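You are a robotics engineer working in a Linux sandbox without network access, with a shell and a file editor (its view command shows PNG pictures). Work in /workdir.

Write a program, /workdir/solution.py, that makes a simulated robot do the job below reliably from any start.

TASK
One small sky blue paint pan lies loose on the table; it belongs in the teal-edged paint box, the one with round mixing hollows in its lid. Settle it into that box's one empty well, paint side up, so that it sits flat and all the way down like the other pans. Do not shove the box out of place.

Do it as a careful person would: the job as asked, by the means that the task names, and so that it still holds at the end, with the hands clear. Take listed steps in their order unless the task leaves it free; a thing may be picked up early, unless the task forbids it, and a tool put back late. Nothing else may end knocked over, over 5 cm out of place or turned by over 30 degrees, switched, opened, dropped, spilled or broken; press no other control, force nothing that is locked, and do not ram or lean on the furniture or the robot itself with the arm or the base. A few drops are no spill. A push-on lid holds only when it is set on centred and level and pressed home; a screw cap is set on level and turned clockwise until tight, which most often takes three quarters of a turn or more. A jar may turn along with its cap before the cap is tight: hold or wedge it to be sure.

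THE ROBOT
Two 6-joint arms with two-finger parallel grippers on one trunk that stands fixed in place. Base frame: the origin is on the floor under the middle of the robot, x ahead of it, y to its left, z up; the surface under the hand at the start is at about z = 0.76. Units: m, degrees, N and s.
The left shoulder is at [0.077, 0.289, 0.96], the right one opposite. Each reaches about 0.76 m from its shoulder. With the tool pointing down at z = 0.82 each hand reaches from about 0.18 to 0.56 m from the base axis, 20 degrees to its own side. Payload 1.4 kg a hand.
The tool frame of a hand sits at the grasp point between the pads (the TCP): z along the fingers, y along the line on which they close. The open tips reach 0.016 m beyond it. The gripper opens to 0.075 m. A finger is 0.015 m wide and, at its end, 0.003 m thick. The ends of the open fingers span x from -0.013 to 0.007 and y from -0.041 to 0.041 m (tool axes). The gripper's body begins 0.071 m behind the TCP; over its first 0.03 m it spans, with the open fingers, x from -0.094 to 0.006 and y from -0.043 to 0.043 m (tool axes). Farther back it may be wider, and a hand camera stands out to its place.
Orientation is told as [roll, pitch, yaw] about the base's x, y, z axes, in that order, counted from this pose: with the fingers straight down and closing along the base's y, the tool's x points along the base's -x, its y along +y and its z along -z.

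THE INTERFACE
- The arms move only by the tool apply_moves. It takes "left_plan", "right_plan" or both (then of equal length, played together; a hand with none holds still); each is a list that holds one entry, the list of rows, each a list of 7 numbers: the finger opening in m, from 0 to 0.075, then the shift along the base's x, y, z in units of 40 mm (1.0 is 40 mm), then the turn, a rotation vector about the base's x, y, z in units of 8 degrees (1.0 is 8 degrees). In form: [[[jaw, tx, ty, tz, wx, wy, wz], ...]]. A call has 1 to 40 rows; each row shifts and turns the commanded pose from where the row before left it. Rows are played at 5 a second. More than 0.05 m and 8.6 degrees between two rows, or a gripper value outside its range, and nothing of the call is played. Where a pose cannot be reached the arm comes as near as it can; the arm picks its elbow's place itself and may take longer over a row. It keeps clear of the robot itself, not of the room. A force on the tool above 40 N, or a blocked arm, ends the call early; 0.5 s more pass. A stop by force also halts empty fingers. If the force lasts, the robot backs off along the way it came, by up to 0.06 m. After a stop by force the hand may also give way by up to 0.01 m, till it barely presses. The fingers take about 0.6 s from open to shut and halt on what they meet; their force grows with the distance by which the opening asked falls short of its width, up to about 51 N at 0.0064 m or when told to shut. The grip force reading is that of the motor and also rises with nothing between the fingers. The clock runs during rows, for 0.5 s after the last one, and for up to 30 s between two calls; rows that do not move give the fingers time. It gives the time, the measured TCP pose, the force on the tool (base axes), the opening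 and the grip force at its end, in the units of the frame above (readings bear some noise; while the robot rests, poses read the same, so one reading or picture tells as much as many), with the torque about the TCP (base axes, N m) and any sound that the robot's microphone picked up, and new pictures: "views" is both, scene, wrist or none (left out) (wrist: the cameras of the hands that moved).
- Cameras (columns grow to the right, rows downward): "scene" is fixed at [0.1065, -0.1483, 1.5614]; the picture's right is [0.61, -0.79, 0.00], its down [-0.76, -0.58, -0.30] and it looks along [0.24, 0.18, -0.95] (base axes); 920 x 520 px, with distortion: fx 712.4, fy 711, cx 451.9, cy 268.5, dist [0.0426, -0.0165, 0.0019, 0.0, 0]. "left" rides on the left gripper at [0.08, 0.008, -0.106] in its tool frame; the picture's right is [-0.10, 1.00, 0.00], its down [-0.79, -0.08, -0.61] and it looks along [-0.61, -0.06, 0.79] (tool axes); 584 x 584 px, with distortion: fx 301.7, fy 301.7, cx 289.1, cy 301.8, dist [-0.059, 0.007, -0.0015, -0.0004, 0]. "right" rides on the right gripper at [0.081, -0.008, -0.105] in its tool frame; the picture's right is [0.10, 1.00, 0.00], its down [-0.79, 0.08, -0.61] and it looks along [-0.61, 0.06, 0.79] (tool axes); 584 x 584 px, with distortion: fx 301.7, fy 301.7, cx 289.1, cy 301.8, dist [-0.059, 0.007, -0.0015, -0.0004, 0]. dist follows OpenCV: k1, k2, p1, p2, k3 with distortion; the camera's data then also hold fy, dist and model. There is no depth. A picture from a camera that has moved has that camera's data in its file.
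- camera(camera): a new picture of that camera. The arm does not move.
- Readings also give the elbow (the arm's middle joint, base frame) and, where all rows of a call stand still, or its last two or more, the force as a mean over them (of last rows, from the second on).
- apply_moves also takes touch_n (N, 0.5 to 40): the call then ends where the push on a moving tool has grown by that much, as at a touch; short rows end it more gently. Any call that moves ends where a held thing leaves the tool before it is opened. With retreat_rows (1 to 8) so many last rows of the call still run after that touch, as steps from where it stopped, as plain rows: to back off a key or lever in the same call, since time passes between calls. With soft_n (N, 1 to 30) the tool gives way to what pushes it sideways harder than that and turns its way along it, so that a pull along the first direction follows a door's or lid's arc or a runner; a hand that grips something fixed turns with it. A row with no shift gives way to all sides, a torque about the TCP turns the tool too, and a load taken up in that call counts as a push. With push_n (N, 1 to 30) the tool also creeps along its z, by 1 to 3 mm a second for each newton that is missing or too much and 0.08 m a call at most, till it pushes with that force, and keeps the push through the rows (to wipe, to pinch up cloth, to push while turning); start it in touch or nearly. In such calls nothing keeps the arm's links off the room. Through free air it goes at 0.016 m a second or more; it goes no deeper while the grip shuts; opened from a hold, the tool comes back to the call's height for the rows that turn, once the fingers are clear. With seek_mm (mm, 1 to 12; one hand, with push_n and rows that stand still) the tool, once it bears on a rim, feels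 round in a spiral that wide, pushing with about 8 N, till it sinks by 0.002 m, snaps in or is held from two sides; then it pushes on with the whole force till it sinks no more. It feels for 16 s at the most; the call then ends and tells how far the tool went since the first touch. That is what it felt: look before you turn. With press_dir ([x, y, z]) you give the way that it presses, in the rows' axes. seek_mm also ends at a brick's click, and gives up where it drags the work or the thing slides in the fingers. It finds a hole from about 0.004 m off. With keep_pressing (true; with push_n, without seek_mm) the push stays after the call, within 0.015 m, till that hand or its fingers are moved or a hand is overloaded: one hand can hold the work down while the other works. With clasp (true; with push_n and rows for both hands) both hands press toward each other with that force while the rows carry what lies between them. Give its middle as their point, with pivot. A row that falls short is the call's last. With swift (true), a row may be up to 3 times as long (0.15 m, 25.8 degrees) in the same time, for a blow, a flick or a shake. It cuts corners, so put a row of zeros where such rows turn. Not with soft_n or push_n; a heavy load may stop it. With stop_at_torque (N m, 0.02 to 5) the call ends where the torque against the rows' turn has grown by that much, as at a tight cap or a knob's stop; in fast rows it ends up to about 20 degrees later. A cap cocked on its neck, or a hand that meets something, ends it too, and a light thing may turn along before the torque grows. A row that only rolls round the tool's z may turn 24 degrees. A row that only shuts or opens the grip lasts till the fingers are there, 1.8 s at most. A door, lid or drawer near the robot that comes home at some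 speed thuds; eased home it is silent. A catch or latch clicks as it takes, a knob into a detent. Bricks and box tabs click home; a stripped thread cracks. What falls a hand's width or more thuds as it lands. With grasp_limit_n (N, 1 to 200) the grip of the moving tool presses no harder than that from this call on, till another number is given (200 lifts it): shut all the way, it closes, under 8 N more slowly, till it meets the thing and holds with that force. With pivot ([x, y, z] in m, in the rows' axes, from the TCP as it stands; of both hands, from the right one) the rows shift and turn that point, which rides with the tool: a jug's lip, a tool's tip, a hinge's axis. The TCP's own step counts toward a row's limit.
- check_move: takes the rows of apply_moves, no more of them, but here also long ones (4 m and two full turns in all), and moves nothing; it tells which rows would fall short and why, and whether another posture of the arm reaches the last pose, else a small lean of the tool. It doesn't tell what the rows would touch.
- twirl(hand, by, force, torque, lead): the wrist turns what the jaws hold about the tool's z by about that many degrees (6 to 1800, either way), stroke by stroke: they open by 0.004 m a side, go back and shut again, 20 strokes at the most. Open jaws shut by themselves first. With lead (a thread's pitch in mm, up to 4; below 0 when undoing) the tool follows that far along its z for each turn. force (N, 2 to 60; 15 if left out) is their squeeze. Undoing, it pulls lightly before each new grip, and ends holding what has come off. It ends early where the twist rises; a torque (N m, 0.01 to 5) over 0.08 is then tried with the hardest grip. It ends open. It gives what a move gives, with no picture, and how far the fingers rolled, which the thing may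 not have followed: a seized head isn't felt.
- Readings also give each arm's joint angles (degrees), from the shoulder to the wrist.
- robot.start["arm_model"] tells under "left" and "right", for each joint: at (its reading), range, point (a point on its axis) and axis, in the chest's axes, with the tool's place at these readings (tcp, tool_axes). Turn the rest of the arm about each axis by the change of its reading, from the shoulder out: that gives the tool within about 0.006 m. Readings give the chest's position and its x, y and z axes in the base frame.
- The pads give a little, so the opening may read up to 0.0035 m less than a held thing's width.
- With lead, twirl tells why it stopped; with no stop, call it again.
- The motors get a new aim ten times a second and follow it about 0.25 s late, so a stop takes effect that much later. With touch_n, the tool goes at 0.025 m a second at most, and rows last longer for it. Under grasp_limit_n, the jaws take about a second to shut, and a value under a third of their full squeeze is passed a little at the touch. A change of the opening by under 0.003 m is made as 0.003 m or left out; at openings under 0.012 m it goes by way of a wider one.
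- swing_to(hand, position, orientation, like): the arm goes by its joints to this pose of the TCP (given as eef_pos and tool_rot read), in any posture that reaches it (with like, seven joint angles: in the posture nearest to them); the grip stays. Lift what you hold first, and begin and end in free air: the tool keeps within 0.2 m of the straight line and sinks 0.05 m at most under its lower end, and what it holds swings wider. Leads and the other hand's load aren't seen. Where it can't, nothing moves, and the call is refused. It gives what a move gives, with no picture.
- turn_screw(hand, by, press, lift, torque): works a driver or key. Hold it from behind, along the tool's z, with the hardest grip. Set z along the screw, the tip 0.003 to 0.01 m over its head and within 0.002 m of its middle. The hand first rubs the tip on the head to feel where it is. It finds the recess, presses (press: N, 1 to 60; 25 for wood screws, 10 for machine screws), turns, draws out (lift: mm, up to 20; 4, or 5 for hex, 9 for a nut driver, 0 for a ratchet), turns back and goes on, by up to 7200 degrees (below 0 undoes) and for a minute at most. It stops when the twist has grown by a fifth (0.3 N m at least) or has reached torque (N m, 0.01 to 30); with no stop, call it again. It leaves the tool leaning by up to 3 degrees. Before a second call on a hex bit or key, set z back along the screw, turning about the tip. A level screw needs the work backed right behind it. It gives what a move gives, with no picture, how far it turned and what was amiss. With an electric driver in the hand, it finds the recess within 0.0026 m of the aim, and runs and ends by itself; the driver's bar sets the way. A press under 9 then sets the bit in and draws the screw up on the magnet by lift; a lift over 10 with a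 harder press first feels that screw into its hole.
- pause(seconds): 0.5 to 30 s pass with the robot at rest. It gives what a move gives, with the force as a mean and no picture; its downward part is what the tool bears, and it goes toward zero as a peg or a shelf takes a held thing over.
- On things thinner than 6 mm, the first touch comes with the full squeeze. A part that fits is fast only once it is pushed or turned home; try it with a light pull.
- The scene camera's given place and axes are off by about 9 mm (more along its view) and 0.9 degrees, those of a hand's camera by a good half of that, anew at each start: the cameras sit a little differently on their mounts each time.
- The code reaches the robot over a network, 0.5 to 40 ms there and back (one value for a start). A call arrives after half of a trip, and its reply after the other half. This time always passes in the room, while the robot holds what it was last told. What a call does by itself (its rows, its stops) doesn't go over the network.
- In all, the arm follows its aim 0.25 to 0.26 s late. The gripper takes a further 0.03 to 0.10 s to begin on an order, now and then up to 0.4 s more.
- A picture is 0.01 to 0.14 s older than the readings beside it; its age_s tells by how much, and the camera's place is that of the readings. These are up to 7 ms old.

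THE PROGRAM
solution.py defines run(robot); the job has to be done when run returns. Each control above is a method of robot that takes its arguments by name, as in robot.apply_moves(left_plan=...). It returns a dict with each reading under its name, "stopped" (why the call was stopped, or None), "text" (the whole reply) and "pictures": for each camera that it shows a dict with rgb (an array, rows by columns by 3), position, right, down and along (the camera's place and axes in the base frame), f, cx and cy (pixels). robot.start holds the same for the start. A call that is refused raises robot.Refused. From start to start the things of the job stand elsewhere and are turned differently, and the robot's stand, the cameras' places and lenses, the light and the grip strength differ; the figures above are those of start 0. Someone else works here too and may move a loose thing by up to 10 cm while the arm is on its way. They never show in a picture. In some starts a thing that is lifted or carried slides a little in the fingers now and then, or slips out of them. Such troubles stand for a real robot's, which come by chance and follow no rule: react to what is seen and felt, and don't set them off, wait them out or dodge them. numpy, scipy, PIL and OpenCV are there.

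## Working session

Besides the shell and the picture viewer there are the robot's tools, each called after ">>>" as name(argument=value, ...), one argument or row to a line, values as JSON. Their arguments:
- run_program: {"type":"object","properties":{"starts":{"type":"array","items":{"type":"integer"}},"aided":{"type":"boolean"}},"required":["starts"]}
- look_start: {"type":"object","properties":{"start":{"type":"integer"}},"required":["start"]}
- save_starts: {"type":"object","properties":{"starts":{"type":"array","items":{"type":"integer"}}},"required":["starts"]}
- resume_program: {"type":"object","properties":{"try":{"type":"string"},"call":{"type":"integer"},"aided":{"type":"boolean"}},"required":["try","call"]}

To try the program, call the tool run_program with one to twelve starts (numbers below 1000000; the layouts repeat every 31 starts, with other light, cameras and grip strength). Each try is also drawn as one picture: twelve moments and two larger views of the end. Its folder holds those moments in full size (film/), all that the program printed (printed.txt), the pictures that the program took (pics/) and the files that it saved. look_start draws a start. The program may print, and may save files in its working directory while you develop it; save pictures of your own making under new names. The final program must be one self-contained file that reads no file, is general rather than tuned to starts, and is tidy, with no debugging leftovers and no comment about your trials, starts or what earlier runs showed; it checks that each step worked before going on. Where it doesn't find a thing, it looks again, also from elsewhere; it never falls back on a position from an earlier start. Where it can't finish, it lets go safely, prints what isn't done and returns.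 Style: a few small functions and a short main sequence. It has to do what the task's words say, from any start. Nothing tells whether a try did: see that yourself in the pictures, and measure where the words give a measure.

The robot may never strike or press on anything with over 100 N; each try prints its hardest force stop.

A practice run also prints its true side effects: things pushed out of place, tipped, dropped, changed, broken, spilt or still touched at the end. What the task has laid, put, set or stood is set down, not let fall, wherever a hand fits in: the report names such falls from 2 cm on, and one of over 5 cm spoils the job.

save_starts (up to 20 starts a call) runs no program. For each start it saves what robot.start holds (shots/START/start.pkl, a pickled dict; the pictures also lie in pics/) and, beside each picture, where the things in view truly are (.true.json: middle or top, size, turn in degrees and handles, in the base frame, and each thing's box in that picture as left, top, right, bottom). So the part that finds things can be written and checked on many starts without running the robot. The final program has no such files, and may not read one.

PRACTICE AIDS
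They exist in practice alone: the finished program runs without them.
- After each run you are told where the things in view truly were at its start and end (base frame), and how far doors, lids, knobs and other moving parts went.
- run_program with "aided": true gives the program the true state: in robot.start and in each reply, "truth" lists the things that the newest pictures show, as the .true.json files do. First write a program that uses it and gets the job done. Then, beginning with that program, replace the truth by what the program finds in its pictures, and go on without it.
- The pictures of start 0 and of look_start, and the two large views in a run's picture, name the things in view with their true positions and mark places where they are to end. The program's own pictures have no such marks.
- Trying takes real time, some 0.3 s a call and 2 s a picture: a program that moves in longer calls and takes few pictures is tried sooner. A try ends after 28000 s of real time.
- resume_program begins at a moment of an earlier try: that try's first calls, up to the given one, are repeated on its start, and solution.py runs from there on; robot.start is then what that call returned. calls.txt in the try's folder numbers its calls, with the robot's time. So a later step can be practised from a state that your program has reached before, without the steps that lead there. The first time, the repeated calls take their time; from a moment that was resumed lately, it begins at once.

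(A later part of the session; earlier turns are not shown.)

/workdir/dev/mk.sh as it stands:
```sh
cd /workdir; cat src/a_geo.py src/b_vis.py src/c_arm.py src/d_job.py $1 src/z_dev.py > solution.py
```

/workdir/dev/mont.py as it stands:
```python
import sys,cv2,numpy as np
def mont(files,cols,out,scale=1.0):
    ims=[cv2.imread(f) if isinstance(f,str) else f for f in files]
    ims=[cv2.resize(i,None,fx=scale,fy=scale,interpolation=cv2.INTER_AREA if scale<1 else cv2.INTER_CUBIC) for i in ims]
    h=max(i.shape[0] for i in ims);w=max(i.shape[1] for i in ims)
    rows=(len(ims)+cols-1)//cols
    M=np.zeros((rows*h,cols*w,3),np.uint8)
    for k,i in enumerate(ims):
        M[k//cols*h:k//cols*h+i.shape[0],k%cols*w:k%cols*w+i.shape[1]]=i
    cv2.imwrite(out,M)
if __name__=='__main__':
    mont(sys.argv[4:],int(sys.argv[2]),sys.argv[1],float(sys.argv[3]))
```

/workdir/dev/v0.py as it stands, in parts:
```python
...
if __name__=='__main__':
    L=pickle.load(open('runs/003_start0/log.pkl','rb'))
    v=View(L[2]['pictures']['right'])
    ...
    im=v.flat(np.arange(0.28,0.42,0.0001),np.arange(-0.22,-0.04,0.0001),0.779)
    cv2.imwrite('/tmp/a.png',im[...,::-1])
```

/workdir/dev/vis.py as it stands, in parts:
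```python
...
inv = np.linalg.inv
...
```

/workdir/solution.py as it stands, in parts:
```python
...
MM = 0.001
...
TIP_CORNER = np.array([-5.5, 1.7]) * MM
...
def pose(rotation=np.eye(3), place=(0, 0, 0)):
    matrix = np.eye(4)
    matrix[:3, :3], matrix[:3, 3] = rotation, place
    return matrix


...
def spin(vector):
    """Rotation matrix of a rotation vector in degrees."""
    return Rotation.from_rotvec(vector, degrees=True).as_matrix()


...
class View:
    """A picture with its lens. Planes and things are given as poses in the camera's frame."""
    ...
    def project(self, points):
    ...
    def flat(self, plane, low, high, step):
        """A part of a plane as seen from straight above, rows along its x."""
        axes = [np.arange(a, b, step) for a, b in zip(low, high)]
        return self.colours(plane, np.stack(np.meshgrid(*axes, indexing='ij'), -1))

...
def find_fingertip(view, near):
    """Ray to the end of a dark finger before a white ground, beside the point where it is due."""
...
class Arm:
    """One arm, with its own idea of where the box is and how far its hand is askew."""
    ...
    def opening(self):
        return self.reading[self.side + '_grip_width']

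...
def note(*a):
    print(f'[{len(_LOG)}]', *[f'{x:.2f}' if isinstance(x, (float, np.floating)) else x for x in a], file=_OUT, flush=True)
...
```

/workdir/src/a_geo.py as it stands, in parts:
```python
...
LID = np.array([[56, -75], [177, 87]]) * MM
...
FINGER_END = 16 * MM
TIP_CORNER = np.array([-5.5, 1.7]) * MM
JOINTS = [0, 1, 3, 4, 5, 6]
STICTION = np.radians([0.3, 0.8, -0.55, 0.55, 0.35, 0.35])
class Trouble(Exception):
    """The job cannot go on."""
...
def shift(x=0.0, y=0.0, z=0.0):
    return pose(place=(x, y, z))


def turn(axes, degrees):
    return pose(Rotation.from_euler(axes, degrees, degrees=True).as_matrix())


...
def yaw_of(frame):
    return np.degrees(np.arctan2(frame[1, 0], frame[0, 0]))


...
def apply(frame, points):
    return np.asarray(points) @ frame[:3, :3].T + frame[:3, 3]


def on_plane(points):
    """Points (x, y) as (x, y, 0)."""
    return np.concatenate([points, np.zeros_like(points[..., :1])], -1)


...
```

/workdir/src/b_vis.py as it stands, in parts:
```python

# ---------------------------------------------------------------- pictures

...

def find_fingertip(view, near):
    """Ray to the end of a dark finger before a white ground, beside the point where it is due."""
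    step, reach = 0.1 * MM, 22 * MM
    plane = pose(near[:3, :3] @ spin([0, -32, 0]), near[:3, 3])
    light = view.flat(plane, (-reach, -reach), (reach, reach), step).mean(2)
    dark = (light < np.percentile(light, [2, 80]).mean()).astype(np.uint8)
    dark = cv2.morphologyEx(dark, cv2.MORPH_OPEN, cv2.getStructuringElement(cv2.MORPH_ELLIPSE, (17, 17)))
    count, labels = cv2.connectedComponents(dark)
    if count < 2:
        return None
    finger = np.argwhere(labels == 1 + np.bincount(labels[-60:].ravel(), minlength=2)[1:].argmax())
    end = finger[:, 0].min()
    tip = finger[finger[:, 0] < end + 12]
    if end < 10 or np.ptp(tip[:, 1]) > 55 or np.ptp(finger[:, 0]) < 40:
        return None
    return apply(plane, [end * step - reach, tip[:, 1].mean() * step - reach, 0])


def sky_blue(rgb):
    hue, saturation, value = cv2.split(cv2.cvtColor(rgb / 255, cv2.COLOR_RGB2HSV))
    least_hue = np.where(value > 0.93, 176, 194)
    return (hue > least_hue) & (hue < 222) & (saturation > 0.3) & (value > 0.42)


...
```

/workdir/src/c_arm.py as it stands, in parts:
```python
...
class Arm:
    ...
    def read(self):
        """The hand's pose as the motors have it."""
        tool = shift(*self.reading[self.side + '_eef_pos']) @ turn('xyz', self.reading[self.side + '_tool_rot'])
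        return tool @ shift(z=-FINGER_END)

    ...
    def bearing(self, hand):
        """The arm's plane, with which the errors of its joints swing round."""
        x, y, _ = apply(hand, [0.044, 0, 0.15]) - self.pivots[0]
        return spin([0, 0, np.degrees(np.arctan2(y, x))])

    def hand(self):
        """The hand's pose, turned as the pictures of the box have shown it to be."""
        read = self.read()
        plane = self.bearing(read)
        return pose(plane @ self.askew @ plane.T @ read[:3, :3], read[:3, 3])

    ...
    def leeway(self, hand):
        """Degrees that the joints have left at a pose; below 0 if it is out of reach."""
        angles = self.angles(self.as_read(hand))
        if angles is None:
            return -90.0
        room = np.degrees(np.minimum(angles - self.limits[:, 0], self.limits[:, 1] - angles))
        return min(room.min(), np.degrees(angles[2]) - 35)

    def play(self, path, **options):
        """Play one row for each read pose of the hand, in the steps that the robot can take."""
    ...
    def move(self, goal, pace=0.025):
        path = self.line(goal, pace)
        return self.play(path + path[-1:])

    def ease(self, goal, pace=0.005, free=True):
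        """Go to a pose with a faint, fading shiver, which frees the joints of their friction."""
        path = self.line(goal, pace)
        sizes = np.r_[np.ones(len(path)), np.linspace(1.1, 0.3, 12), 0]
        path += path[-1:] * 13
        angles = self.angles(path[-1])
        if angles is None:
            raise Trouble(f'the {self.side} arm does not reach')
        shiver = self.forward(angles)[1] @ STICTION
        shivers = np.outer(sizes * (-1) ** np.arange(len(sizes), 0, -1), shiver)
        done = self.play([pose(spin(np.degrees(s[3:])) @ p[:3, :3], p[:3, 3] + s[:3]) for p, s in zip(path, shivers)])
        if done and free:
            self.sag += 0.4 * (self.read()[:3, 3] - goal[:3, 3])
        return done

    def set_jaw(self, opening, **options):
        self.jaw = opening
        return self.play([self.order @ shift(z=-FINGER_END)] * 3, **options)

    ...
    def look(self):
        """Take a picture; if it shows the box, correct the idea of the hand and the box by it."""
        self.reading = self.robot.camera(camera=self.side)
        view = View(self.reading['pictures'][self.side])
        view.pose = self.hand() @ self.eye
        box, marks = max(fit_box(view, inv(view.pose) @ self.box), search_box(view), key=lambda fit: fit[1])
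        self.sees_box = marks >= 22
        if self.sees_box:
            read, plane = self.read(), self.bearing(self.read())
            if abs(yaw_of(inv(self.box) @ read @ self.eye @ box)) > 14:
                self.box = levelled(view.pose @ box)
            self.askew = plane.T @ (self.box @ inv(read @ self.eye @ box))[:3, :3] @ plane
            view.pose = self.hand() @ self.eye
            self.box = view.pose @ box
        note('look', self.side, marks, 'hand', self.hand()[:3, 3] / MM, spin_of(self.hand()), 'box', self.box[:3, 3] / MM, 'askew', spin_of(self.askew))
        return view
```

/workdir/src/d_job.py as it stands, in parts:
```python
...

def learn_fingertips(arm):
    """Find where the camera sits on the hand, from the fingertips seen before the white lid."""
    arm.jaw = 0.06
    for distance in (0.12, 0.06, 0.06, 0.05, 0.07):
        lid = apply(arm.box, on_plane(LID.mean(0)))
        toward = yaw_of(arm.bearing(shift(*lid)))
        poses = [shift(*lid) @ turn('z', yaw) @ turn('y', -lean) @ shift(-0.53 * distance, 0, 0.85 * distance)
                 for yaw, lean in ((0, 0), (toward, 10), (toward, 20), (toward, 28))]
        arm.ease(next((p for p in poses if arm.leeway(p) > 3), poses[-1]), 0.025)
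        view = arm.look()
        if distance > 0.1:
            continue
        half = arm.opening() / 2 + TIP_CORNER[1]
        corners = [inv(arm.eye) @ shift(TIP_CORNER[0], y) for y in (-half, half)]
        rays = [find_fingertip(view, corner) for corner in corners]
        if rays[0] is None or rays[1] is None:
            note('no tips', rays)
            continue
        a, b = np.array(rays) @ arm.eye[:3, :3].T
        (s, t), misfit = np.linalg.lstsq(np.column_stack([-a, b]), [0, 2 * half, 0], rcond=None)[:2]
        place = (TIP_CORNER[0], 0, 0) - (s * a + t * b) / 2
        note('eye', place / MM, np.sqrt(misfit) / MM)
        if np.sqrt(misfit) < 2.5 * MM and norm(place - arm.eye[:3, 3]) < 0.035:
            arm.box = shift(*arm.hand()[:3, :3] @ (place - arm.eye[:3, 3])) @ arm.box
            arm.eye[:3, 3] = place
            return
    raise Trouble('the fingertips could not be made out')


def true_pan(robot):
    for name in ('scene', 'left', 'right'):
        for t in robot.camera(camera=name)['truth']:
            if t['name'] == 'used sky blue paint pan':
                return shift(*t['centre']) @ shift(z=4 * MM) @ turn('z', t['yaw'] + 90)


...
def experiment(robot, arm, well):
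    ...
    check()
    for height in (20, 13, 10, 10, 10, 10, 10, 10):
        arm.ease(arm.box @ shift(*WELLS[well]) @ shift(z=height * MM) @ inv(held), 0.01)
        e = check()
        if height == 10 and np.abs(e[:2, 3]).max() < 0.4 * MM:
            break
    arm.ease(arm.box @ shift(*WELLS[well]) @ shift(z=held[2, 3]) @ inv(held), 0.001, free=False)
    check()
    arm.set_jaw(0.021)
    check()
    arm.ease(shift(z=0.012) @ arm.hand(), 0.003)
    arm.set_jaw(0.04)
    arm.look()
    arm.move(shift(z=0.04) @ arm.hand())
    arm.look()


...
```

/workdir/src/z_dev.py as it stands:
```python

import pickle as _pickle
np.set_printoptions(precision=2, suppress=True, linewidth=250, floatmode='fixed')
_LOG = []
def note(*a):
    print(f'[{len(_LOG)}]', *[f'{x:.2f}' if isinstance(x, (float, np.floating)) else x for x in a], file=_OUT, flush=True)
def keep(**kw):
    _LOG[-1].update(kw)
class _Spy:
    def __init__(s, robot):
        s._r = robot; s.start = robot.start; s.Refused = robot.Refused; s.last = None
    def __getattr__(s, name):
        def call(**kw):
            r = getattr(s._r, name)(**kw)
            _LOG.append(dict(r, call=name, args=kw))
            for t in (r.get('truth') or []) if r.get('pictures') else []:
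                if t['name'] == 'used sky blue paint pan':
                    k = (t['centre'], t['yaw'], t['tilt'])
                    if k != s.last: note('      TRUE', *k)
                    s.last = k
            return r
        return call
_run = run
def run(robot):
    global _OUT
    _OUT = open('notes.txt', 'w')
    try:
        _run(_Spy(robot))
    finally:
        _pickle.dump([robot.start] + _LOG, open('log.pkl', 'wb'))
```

>>> run_program(
  starts=[6],
  aided=true,
)

```text
start 6: the program crashed; ended at 3 s after 1 calls; force stops 0; side effects: none; picture: runs/007_start6/film.png
truly, at the start (base frame, m): used sky blue paint pan middle [0.292, -0.024, 0.764], turned 60.0 degrees; sky blue well of the used paint box top [0.296, -0.149, 0.771], turned -90.0 degrees; used scarlet paint pan middle [0.316, -0.223, 0.775], turned -90.0 degrees; used violet paint pan middle [0.316, -0.242, 0.775], turned -90.0 degrees; used coral paint pan middle [0.337, -0.223, 0.775], turned -90.0 degrees; used apricot paint pan middle [0.337, -0.242, 0.775], turned -90.0 degrees; used cobalt paint pan middle [0.296, -0.223, 0.775], turned -90.0 degrees; used deep green paint pan middle [0.296, -0.242, 0.775], turned -90.0 degrees; used brick red paint pan middle [0.316, -0.205, 0.775], turned -90.0 degrees; used ochre paint pan middle [0.337, -0.205, 0.775], turned -90.0 degrees; used mint green paint pan middle [0.296, -0.205, 0.775], turned -90.0 degrees; used slate paint pan middle [0.275, -0.223, 0.775], turned -90.0 degrees; used crimson paint pan middle [0.316, -0.186, 0.775], turned -90.0 degrees; used black paint pan middle [0.275, -0.242, 0.775], turned -90.0 degrees; used orange paint pan middle [0.337, -0.186, 0.775], turned -90.0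 degrees; used turquoise paint pan middle [0.296, -0.186, 0.775], turned -90.0 degrees
truly, at the end (base frame, m): used sky blue paint pan middle [0.292, -0.024, 0.764], turned 60.0 degrees; sky blue well of the used paint box top [0.296, -0.149, 0.771], turned -90.0 degrees; used scarlet paint pan middle [0.316, -0.223, 0.775], turned -90.0 degrees; used violet paint pan middle [0.316, -0.242, 0.775], turned -90.0 degrees; used coral paint pan middle [0.337, -0.223, 0.775], turned -90.0 degrees; used apricot paint pan middle [0.337, -0.242, 0.775], turned -90.0 degrees; used cobalt paint pan middle [0.296, -0.223, 0.775], turned -90.0 degrees; used deep green paint pan middle [0.296, -0.242, 0.775], turned -90.0 degrees; used brick red paint pan middle [0.316, -0.205, 0.775], turned -90.0 degrees; used ochre paint pan middle [0.337, -0.205, 0.775], turned -90.0 degrees; used mint green paint pan middle [0.296, -0.205, 0.775], turned -90.0 degrees; used slate paint pan middle [0.275, -0.223, 0.775], turned -90.0 degrees; used crimson paint pan middle [0.316, -0.186, 0.775], turned -90.0 degrees; used black paint pan middle [0.275, -0.242, 0.775], turned -90.0 degrees; used orange paint pan middle [0.337, -0.186, 0.775], turned -90.0 degrees; used turquoise paint pan middle [0.296, -0.186, 0.775], turned -90.0 degrees
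Traceback (most recent call last):
  File "solution.py", line 604, in run
    _run(_Spy(robot))
    ~~~~^^^^^^^^^^^^^
  File "solution.py", line 571, in run
    view = right.look()
  File "solution.py", line 439, in look
    view.pose = self.hand() @ self.eye
                ~~~~~~~~~^^
  File "solution.py", line 346, in hand
    read = self.read()
  File "solution.py", line 333, in read
    tool = shift(*self.reading[self.side + '_eef_pos']) @ turn('xyz', self.reading[self.side + '_tool_rot'])
                  ~~~~~~~~~~~~^^^^^^^^^^^^^^^^^^^^^^^^
KeyError: 'right_eef_pos'
```

```bash
cd /workdir; cat $(ls -d runs/* | tail -1)/notes.txt
```

```text
[1]       TRUE [0.292, -0.024, 0.764] 60.00 0
```

```bash
cd /workdir; python3 - <<'E'
s=open('src/c_arm.py').read()
s=s.replace("""        self.reading = self.robot.camera(camera=self.side)
""","""        self.play([self.order @ shift(z=-FINGER_END)], views='wrist')
""")
open('src/c_arm.py','w').write(s)
E
bash dev/mk.sh
```

```text
(no output)
```

>>> run_program(
  starts=[6],
  aided=true,
)

```text
start 6: the program ran to its end; ended at 124 s after 51 calls; force stops 0; side effects: none; picture: runs/008_start6/film.png
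truly, at the start (base frame, m): used sky blue paint pan middle [0.292, -0.024, 0.764], turned 60.0 degrees; sky blue well of the used paint box top [0.296, -0.149, 0.771], turned -90.0 degrees; used scarlet paint pan middle [0.316, -0.223, 0.775], turned -90.0 degrees; used violet paint pan middle [0.316, -0.242, 0.775], turned -90.0 degrees; used coral paint pan middle [0.337, -0.223, 0.775], turned -90.0 degrees; used apricot paint pan middle [0.337, -0.242, 0.775], turned -90.0 degrees; used cobalt paint pan middle [0.296, -0.223, 0.775], turned -90.0 degrees; used deep green paint pan middle [0.296, -0.242, 0.775], turned -90.0 degrees; used brick red paint pan middle [0.316, -0.205, 0.775], turned -90.0 degrees; used ochre paint pan middle [0.337, -0.205, 0.775], turned -90.0 degrees; used mint green paint pan middle [0.296, -0.205, 0.775], turned -90.0 degrees; used slate paint pan middle [0.275, -0.223, 0.775], turned -90.0 degrees; used crimson paint pan middle [0.316, -0.186, 0.775], turned -90.0 degrees; used black paint pan middle [0.275, -0.242, 0.775], turned -90.0 degrees; used orange paint pan middle [0.337, -0.186, 0.775], turned -90.0 degrees; used turquoise paint pan middle [0.296, -0.186, 0.775], turned -90.0 degrees
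truly, at the end (base frame, m): used sky blue paint pan middle [0.218, -0.013, 0.764], turned 55.0 degrees; sky blue well of the used paint box top [0.295, -0.139, 0.771], turned -90.0 degrees; used magenta paint pan middle [0.316, -0.158, 0.775], turned -90.0 degrees; used vermilion paint pan middle [0.315, -0.139, 0.775], turned -88.0 degrees; used indigo paint pan middle [0.295, -0.157, 0.775], turned -90.0 degrees; used crimson paint pan middle [0.316, -0.177, 0.775], turned -90.0 degrees; used lemon yellow paint pan middle [0.337, -0.158, 0.775], turned -89.0 degrees; used turquoise paint pan middle [0.295, -0.176, 0.775], turned -90.0 degrees; used deep yellow paint pan middle [0.336, -0.139, 0.775], turned -90.0 degrees; used rose red paint pan middle [0.316, -0.121, 0.775], turned -93.0 degrees; used paint box middle [0.299, -0.17, 0.771], turned -90.0 degrees; used teal paint pan middle [0.295, -0.121, 0.775], turned -92.0 degrees; used orange paint pan middle [0.337, -0.176, 0.775], turned -90.0 degrees; used umber paint pan middle [0.275, -0.158, 0.775], turned -90.0 degrees; used sap green paint pan middle [0.274, -0.139, 0.775], turned -91.0 degrees; used sand paint pan middle [0.336, -0.12, 0.775], turned -90.0 degrees
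truly, parts that move: used paint box lid turns from 0 (shut) to 185 (open) degrees: 183.9 at the start, 183.9 to 183.9 on the way, 183.9 at the end
```

```bash
cd /workdir; cat $(ls -d runs/* | tail -1)/notes.txt
```

```text
[1]       TRUE [0.292, -0.024, 0.764] 60.00 0
[1] look right 39 hand [ 319.40 -230.76  981.70] [ 2.15  2.13 -5.87] box [ 305.70 -171.89  771.68] askew [ 2.08  1.74 -5.86]
[1] well None
[4] look right 42 hand [ 358.63 -164.72  874.42] [-2.33 -0.70 -0.50] box [ 309.51 -179.01  770.14] askew [-0.25  2.00 -6.21]
[6] look right 0 hand [ 393.27 -171.12  821.61] [0.01 0.06 0.20] box [ 309.51 -179.01  770.14] askew [-0.25  2.00 -6.21]
[6] eye [-64.53 -18.29 101.97] [1.41]
[11]       TRUE [0.218, -0.013, 0.764] 55.00 0
[13] look right 0 hand [218.46 -13.67 806.51] [  0.09  -0.01 -35.21] box [ 323.69 -190.19  750.34] askew [-0.25  2.00 -6.21]
[13] pan [225.02 -20.69 738.84] 146.47 0.20 free [2.61 0.50 5.91] 0.03
[13] pan in hand [  6.83  -2.61 -61.75] [   0.03   -0.13 -178.25]
[15] look right 0 hand [222.27 -19.78 765.31] [  0.09  -0.00 -33.41] box [ 323.69 -190.19  750.34] askew [-0.25  2.00 -6.21]
[15] pan [226.29 -20.32 738.84] 146.05 0.23 free [2.50 0.77 4.71] 0.05
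[15] pan in hand [  1.15   0.99 -21.76] [ -0.04   0.13 179.08]
[17] look right 0 hand [223.78 -16.60 761.92] [  0.65   0.45 -34.03] box [ 323.69 -190.19  750.34] askew [-0.25  2.00 -6.21]
[17] pan [224.44 -19.51 738.84] 146.54 0.18 free [1.92 0.48 3.66] 0.06
[17] pan in hand [  0.47  -2.70 -19.39] [   0.95   -0.76 -179.37]
[19] look right 0 hand [223.43 -16.36 761.62] [  1.05   1.08 -33.86] box [ 323.69 -190.19  750.34] askew [-0.25  2.00 -6.21]
[19] pan [223.60 -18.90 738.84] 146.28 0.17 free [1.62 0.44 3.21] 0.06
[19] pan in hand [  0.38  -2.68 -19.54] [   2.07   -1.07 -179.77]
[21] look right 0 hand [223.52 -16.46 761.63] [  1.40   1.19 -33.87] box [ 323.69 -190.19  750.34] askew [-0.25  2.00 -6.21]
[21] pan [223.58 -18.79 738.84] 146.50 0.16 free [1.53 0.42 3.05] 0.05
[21] pan in hand [  0.34  -2.66 -19.69] [   2.39   -1.54 -179.66]
[22] grip 0.00 8.30
[23] look right 0 hand [218.46 -25.05 760.91] [ -0.20   2.23 -33.56] box [ 323.69 -190.19  750.34] askew [-0.25  2.00 -6.21]
[23] pan [223.21 -19.53 738.84] 145.89 0.10 free [0.95 0.37 1.93] 0.04
[23] held [  0.68   7.15 -20.03] [ 0.83 -2.05 -0.50]
[25] look right 0 hand [217.37 -28.93 783.02] [  0.58   2.34 -33.48] box [ 323.69 -190.19  750.34] askew [-0.25  2.00 -6.21]
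[25]   now [  0.68   7.15 -20.03] inf free [  0.68   7.15 -20.03] [ 0.83 -2.05 -0.50] inf IN WELL [-90.11 131.37  12.63] [  0.77   0.11 -34.74] 0.00
[27] look right 38 hand [ 314.09 -161.66  782.10] [0.48 2.41 1.47] box [ 323.58 -188.06  747.28] askew [-0.10  1.96 -6.00]
[27]   now [  0.68   7.15 -20.03] inf free [  0.68   7.15 -20.03] [ 0.83 -2.05 -0.50] inf IN WELL [ 0.85 -3.36 14.85] [1.33 0.37 0.20] 0.00
[29] look right 40 hand [ 314.14 -159.60  778.71] [0.32 2.77 1.15] box [ 323.09 -186.65  746.91] askew [-0.08  2.14 -6.22]
[29]   now [  0.68   7.15 -20.03] inf free [  0.68   7.15 -20.03] [ 0.83 -2.05 -0.50] inf IN WELL [ 1.31 -2.76 11.80] [ 1.16  0.73 -0.12] 0.00
[31] look right 40 hand [ 314.06 -158.97  778.60] [-0.11  2.35  1.11] box [ 323.27 -186.43  747.09] askew [-0.20  2.18 -6.27]
[31]   now [  0.68   7.15 -20.03] inf free [  0.68   7.15 -20.03] [ 0.83 -2.05 -0.50] inf IN WELL [ 1.21 -2.50 11.46] [ 0.73  0.31 -0.15] 0.00
[33] look right 40 hand [ 314.06 -158.56  778.60] [-0.13  2.32  1.07] box [ 323.30 -186.30  747.11] askew [-0.23  2.16 -6.20]
[33]   now [  0.68   7.15 -20.03] inf free [  0.68   7.15 -20.03] [ 0.83 -2.05 -0.50] inf IN WELL [ 1.20 -2.24 11.44] [ 0.70  0.28 -0.18] 0.00
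[35] look right 40 hand [ 313.74 -158.42  778.60] [-0.37  2.44  1.00] box [ 322.92 -186.34  747.10] askew [-0.25  2.20 -6.28]
[35]   now [  0.68   7.15 -20.03] inf free [  0.68   7.15 -20.03] [ 0.83 -2.05 -0.50] inf IN WELL [ 1.22 -2.15 11.42] [ 0.47  0.40 -0.25] 0.00
[37] look right 40 hand [ 313.52 -158.11  778.60] [-0.33  2.08  1.03] box [ 322.94 -186.02  747.19] askew [-0.24  2.13 -6.25]
[37]   now [  0.68   7.15 -20.03] inf free [  0.68   7.15 -20.03] [ 0.83 -2.05 -0.50] inf IN WELL [ 1.10 -2.14 11.33] [ 0.50  0.04 -0.22] 0.00
[39] look right 39 hand [ 313.53 -157.90  778.60] [-0.80  2.15  1.03] box [ 322.91 -186.06  747.37] askew [-0.36  2.26 -6.35]
[39]   now [  0.68   7.15 -20.03] inf free [  0.68   7.15 -20.03] [ 0.83 -2.05 -0.50] inf IN WELL [ 1.12 -2.04 11.10] [ 0.03  0.11 -0.21] 0.00
[41] look right 40 hand [ 313.39 -157.69  778.60] [-0.70  1.85  1.16] box [ 323.00 -185.78  747.29] askew [-0.31  2.13 -6.33]
[41]   now [  0.68   7.15 -20.03] inf free [  0.68   7.15 -20.03] [ 0.83 -2.05 -0.50] inf IN WELL [ 0.98 -2.08 11.18] [ 0.14 -0.19 -0.08] 0.00
[44] look right 40 hand [ 313.35 -156.98  776.80] [-0.42  3.01  1.26] box [ 322.36 -184.91  745.13] askew [-0.24  2.05 -6.31]
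[44]   now [  0.68   7.15 -20.03] inf free [  0.68   7.15 -20.03] [ 0.83 -2.05 -0.50] inf IN WELL [ 1.16 -2.14 11.59] [0.43 0.97 0.00] 0.00
[46] look right 38 hand [ 312.96 -155.09  776.80] [-0.15  3.09  0.60] box [ 322.31 -177.65  745.20] askew [-0.19  2.23 -6.26]
[46]   now [  0.68   7.15 -20.03] inf free [  0.68   7.15 -20.03] [ 0.83 -2.05 -0.50] inf IN WELL [ 0.81 -7.42 11.56] [ 0.68  1.04 -0.66] 11.30
[49] look right 38 hand [ 311.57 -150.76  780.41] [1.02 3.38 0.45] box [ 321.66 -177.32  746.93] askew [-0.17  2.33 -6.18]
[51] look right 41 hand [ 308.58 -149.55  811.53] [1.46 4.58 0.42] box [ 320.28 -177.37  746.79] askew [-0.15  2.53 -6.15]
```

```bash
cd /workdir; cat > dev/show.py <<'E'
import sys,pickle,glob,cv2,numpy as np
sys.path.insert(0,'/workdir/dev')
from mont import mont
# usage: run idx,idx,... [half-size] [scale] [cols]
d=sorted(glob.glob(f'/workdir/runs/{sys.argv[1]}'))[-1]
L=pickle.load(open(d+'/log.pkl','rb'))
hs=int(sys.argv[3]) if len(sys.argv)>3 else 0;sc=float(sys.argv[4]) if len(sys.argv)>4 else 1
ims=[]
for k in map(int,sys.argv[2].split(',')):
    for c,p in L[k]['pictures'].items():
        im=p['rgb'][...,::-1]
        if hs and c!='scene': im=im[max(0,265-hs):265+hs,292-hs:292+hs]
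        im=cv2.resize(im,None,fx=sc,fy=sc,interpolation=cv2.INTER_CUBIC if sc>1 else cv2.INTER_AREA)
        cv2.putText(im,f'{k}',(4,16),0,0.55,(0,255,0),2);ims.append(im)
mont(ims,int(sys.argv[5]) if len(sys.argv)>5 else min(len(ims),max(1,1700//ims[0].shape[1])),'/tmp/a.png')
E
python3 dev/show.py '008*' 4,6,21 0 0.8
```

```text
(no output)
```

View /tmp/a.png

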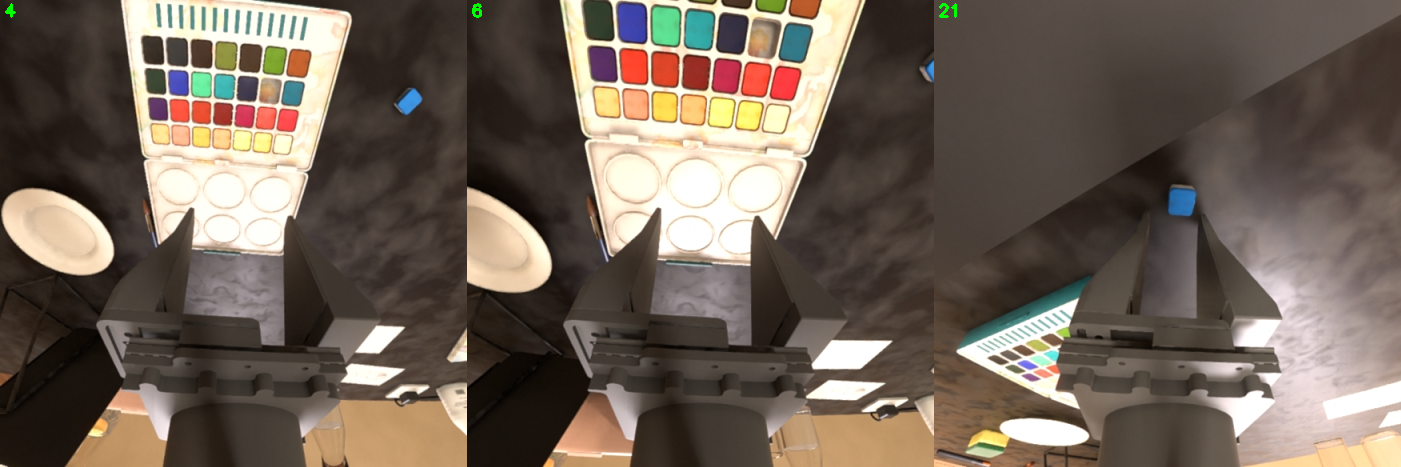

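```bash
cd /workdir; cat > /tmp/t.py <<'E'
import pickle,sys
sys.path[:0]=['/workdir','/workdir/dev']
from solution import *
from mont import mont
L=pickle.load(open('runs/008_start6/log.pkl','rb'))
class R: start=L[0]
arm=Arm(R,'right',None);arm.reading=L[6];view=View(L[6]['pictures']['right'])
print(arm.eye[:3,3]/MM,arm.opening())
half = arm.opening() / 2 + TIP_CORNER[1]
ims=[]
for y in (-half, half):
    near=inv(arm.eye) @ shift(TIP_CORNER[0], y)
    r=find_fingertip(view,near);print(view.project(near[:3,3]),view.project(r))
    plane = pose(near[:3, :3] @ spin([0, -32, 0]), near[:3, 3]);reach=22*MM
    ims.append(view.flat(plane, (-reach, -reach), (reach, reach), 0.1*MM).astype(np.uint8)[...,::-1])
mont(ims,2,'/tmp/a.png',0.7)
E
python3 /tmp/t.py
```

```text
[-78.70  -7.06 121.75] 0.0599
[220.53 261.03] [239.12 259.28]
[354.66 272.19] [398.84 269.31]
```

View /tmp/a.png

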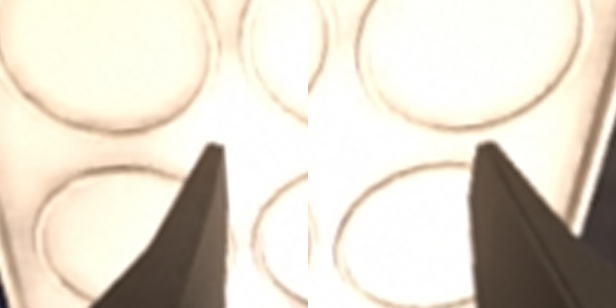

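```bash
cd /workdir; python3 - <<'E'
s=open('src/b_vis.py').read()
a=s.index('def find_fingertip');b=s.index('def sky_blue')
s=s[:a]+'''def find_fingertip(view, near):
    """Ray to the end of a dark finger before a white ground, beside the point where it is due."""
    step, reach = 0.1 * MM, 26 * MM
    plane = near @ turn('y', -SIGHT_SLANT)
    light = view.flat(plane, (-reach, -reach), (reach, reach), step).mean(2)
    dark = (light < np.percentile(light, [2, 80]).mean()).astype(np.uint8)
    dark = cv2.morphologyEx(dark, cv2.MORPH_OPEN, cv2.getStructuringElement(cv2.MORPH_ELLIPSE, (17, 17)))
    pointed = dark * cv2.blur(1.0 - dark, (101, 101), borderType=cv2.BORDER_CONSTANT)
    if pointed.max() < 0.75:
        return None
    finger = np.argwhere(dark)
    finger = finger[norm(finger - np.unravel_index(pointed.argmax(), dark.shape), axis=1) < 50]
    end = finger[:, 0].min()
    if finger[:, 0].max() < end + 40:
        return None
    return apply(plane, [end * step - reach, finger[finger[:, 0] < end + 12, 1].mean() * step - reach, 0])


'''+s[b:]
open('src/b_vis.py','w').write(s)
s=open('src/a_geo.py').read()
s=s.replace("JOINTS =","SIGHT_SLANT = 32\nJOINTS =")
open('src/a_geo.py','w').write(s)
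s=open('src/c_arm.py').read()
s=s.replace("""        if done and free:
            self.sag += 0.4 * (self.read()[:3, 3] - goal[:3, 3])
        return done""","""        miss = self.read()[:3, 3] - goal[:3, 3]
        note('   ease miss', miss / MM, 'sag', self.sag / MM)
        if done and free:
            self.sag = np.clip(self.sag + 0.4 * miss, -4 * MM, 4 * MM)
        return done""")
open('src/c_arm.py','w').write(s)
s=open('src/d_job.py').read()
a=s.index('def learn_fingertips');b=s.index('def true_pan')
s=s[:a]+'''def face_lid(arm, distance):
    """Hold the fingertips between the camera and the middle of the lid."""
    lid = shift(*apply(arm.box, on_plane(LID.mean(0))))
    toward = yaw_of(arm.bearing(lid))
    back = shift(*spin([0, -SIGHT_SLANT, 0]) @ [0, 0, distance])
    poses = [lid @ turn('yz', (-lean, yaw)) @ back for lean, yaw in ((0, 0), (10, toward), (20, toward), (28, toward))]
    arm.move(next((p for p in poses if arm.leeway(p) > 3), poses[-1]))


def camera_place(arm, view):
    """Where the camera sits on the hand, if the picture shows both fingertips."""
    half = arm.opening() / 2 + TIP_CORNER[1]
    rays = [find_fingertip(view, inv(arm.eye) @ shift(TIP_CORNER[0], y)) for y in (-half, half)]
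    if any(ray is None for ray in rays):
        return None
    a, b = np.array(rays) @ arm.eye[:3, :3].T
    (s, t), misfit = np.linalg.lstsq(np.column_stack([-a, b]), [0, 2 * half, 0], rcond=None)[:2]
    note('eye', ((TIP_CORNER[0], 0, 0) - (s * a + t * b) / 2) / MM, np.sqrt(misfit) / MM)
    return (TIP_CORNER[0], 0, 0) - (s * a + t * b) / 2 if np.sqrt(misfit) < 2.5 * MM else None


def learn_fingertips(arm):
    """Find the camera's place on the hand from two pictures of the fingertips that agree."""
    face_lid(arm, 0.14)
    arm.look()
    places = []
    for distance, arm.jaw in ((0.06, 0.06), (0.05, 0.072), (0.055, 0.05), (0.045, 0.066), (0.07, 0.045)):
        face_lid(arm, distance)
        place = camera_place(arm, arm.look())
        if place is None:
            continue
        places.append(place)
        alike = [p for p in places if norm(p - place) < 1.5 * MM]
        if len(alike) >= 2:
            change = np.mean(alike, 0) - arm.eye[:3, 3]
            arm.eye, arm.box = shift(*change) @ arm.eye, shift(*arm.hand()[:3, :3] @ change) @ arm.box
            return
    raise Trouble('the fingertips could not be made out')


'''+s[b:]
s=s.replace("    arm.set_jaw(0.021)\n","    if arm.read()[2,3]-arm.order[2,3]+FINGER_END>0.003: return\n    arm.set_jaw(0.021)\n")
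open('src/d_job.py','w').write(s)
E
bash dev/mk.sh; cat > /tmp/t.py <<'E'
import pickle,sys
sys.path[:0]=['/workdir','/workdir/dev']
from solution import *
from mont import mont
ims=[]
for z in [0.85,0.89]:
  for s in [1,3,5,0]:
    v=View(pickle.load(open(f'shots/{s}/start.pkl','rb'))['pictures']['scene'])
    im=v.flat(inv(v.pose)@shift(z=z),(-0.2,-0.5),(0.3,0.5),0.0025)
    im=(255*(im/255)**0.6).astype(np.uint8)[...,::-1].copy()
    for x in (0.1,0.15): im[int((x+0.2)/0.0025),::4]=(0,0,255)
    for y in (-.3,.3): cv2.circle(im,(int((y+.5)/.0025),int(.26/.0025)),2,(0,255,0),-1)
    ims.append(im)
mont(ims,4,'/tmp/a.png')
E
python3 /tmp/t.py
```

```text
(no output)
```

View /tmp/a.png

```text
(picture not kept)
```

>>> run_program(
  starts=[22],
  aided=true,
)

```text
start 22: the program crashed; ended at 25 s after 15 calls; force stops 0; side effects: none; picture: runs/009_start22/film.png
truly, at the start (base frame, m): used sky blue paint pan middle [0.334, 0.033, 0.764], turned 94.0 degrees; sky blue well of the used paint box top [0.296, -0.099, 0.771], turned -90.0 degrees; used apricot paint pan middle [0.337, -0.192, 0.775], turned -90.0 degrees; used violet paint pan middle [0.316, -0.192, 0.775], turned -90.0 degrees; used coral paint pan middle [0.337, -0.173, 0.775], turned -90.0 degrees; used scarlet paint pan middle [0.316, -0.173, 0.775], turned -90.0 degrees; used deep green paint pan middle [0.296, -0.192, 0.775], turned -90.0 degrees; used ochre paint pan middle [0.337, -0.155, 0.775], turned -90.0 degrees; used cobalt paint pan middle [0.296, -0.173, 0.775], turned -90.0 degrees; used brick red paint pan middle [0.316, -0.155, 0.775], turned -90.0 degrees; used mint green paint pan middle [0.296, -0.155, 0.775], turned -90.0 degrees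; used black paint pan middle [0.275, -0.192, 0.775], turned -90.0 degrees; used orange paint pan middle [0.337, -0.136, 0.775], turned -90.0 degrees; used crimson paint pan middle [0.316, -0.136, 0.775], turned -90.0 degrees; used slate paint pan middle [0.275, -0.173, 0.775], turned -90.0 degrees; used turquoise paint pan middle [0.296, -0.136, 0.775], turned -90.0 degrees
truly, at the end (base frame, m): used sky blue paint pan middle [0.428, 0.062, 0.764], turned 99.0 degrees; sky blue well of the used paint box top [0.296, -0.099, 0.771], turned -90.0 degrees; used sand paint pan middle [0.337, -0.08, 0.775], turned -90.0 degrees; used rose red paint pan middle [0.316, -0.08, 0.775], turned -90.0 degrees; used teal paint pan middle [0.296, -0.08, 0.775], turned -90.0 degrees; used sienna paint pan middle [0.275, -0.08, 0.775], turned -90.0 degrees; used deep yellow paint pan middle [0.337, -0.099, 0.775], turned -90.0 degrees; used vermilion paint pan middle [0.316, -0.099, 0.775], turned -90.0 degrees; used sap green paint pan middle [0.275, -0.099, 0.775], turned -90.0 degrees; used lemon yellow paint pan middle [0.337, -0.118, 0.775], turned -90.0 degrees; used magenta paint pan middle [0.316, -0.118, 0.775], turned -90.0 degrees; used indigo paint pan middle [0.296, -0.118, 0.775], turned -90.0 degrees; used umber paint pan middle [0.275, -0.118, 0.775], turned -90.0 degrees; used paint box middle [0.3, -0.13, 0.771], turned -90.0 degrees; used orange paint pan middle [0.337, -0.136, 0.775], turned -90.0 degrees; used crimson paint pan middle [0.316, -0.136, 0.775], turned -90.0 degrees
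truly, parts that move: used paint box lid turns from 0 (shut) to 185 (open) degrees: 183.9 at the start, 183.9 to 183.9 on the way, 183.9 at the end
Traceback (most recent call last):
  File "solution.py", line 619, in run
    _run(_Spy(robot))
    ~~~~^^^^^^^^^^^^^
  File "solution.py", line 591, in run
    experiment(robot, right, 12)
    ~~~~~~~~~~^^^^^^^^^^^^^^^^^^
  File "solution.py", line 546, in experiment
    arm.ease(shift(z=height) @ pan @ grip)
    ~~~~~~~~^^^^^^^^^^^^^^^^^^^^^^^^^^^^^^
  File "solution.py", line 421, in ease
    raise Trouble(f'the {self.side} arm does not reach')
<run_path>.Trouble: the right arm does not reach
```

```bash
cd /workdir; cat $(ls -d runs/* | tail -1)/notes.txt
```

```text
[1]       TRUE [0.334, 0.033, 0.764] 94.00 0
[1] look right 41 hand [ 339.56 -201.66  946.30] [3.21 0.27 0.37] box [ 307.01 -133.31  781.79] askew [ 3.40 -0.55  0.28]
[1] well None
[4] look right 42 hand [ 346.65 -129.09  903.03] [-2.25  1.27 -0.27] box [ 303.93 -137.71  779.88] askew [ 1.88  1.44 -0.10]
[6] look right 0 hand [ 390.22 -132.61  834.42] [-0.01 -0.50 -0.33] box [ 303.93 -137.71  779.88] askew [ 1.88  1.44 -0.10]
[6] eye [-80.80  -6.23 124.33] [0.20]
[8] look right 0 hand [ 393.14 -133.16  824.32] [-0.19 -0.21 -0.02] box [ 303.93 -137.71  779.88] askew [ 1.88  1.44 -0.10]
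[10] look right 0 hand [ 391.70 -133.36  824.81] [-0.19  0.29 -0.01] box [ 303.93 -137.71  779.88] askew [ 1.88  1.44 -0.10]
[10] eye [-81.04  -6.24 123.85] [0.10]
[15]       TRUE [0.428, 0.062, 0.764] 99.00 0
```

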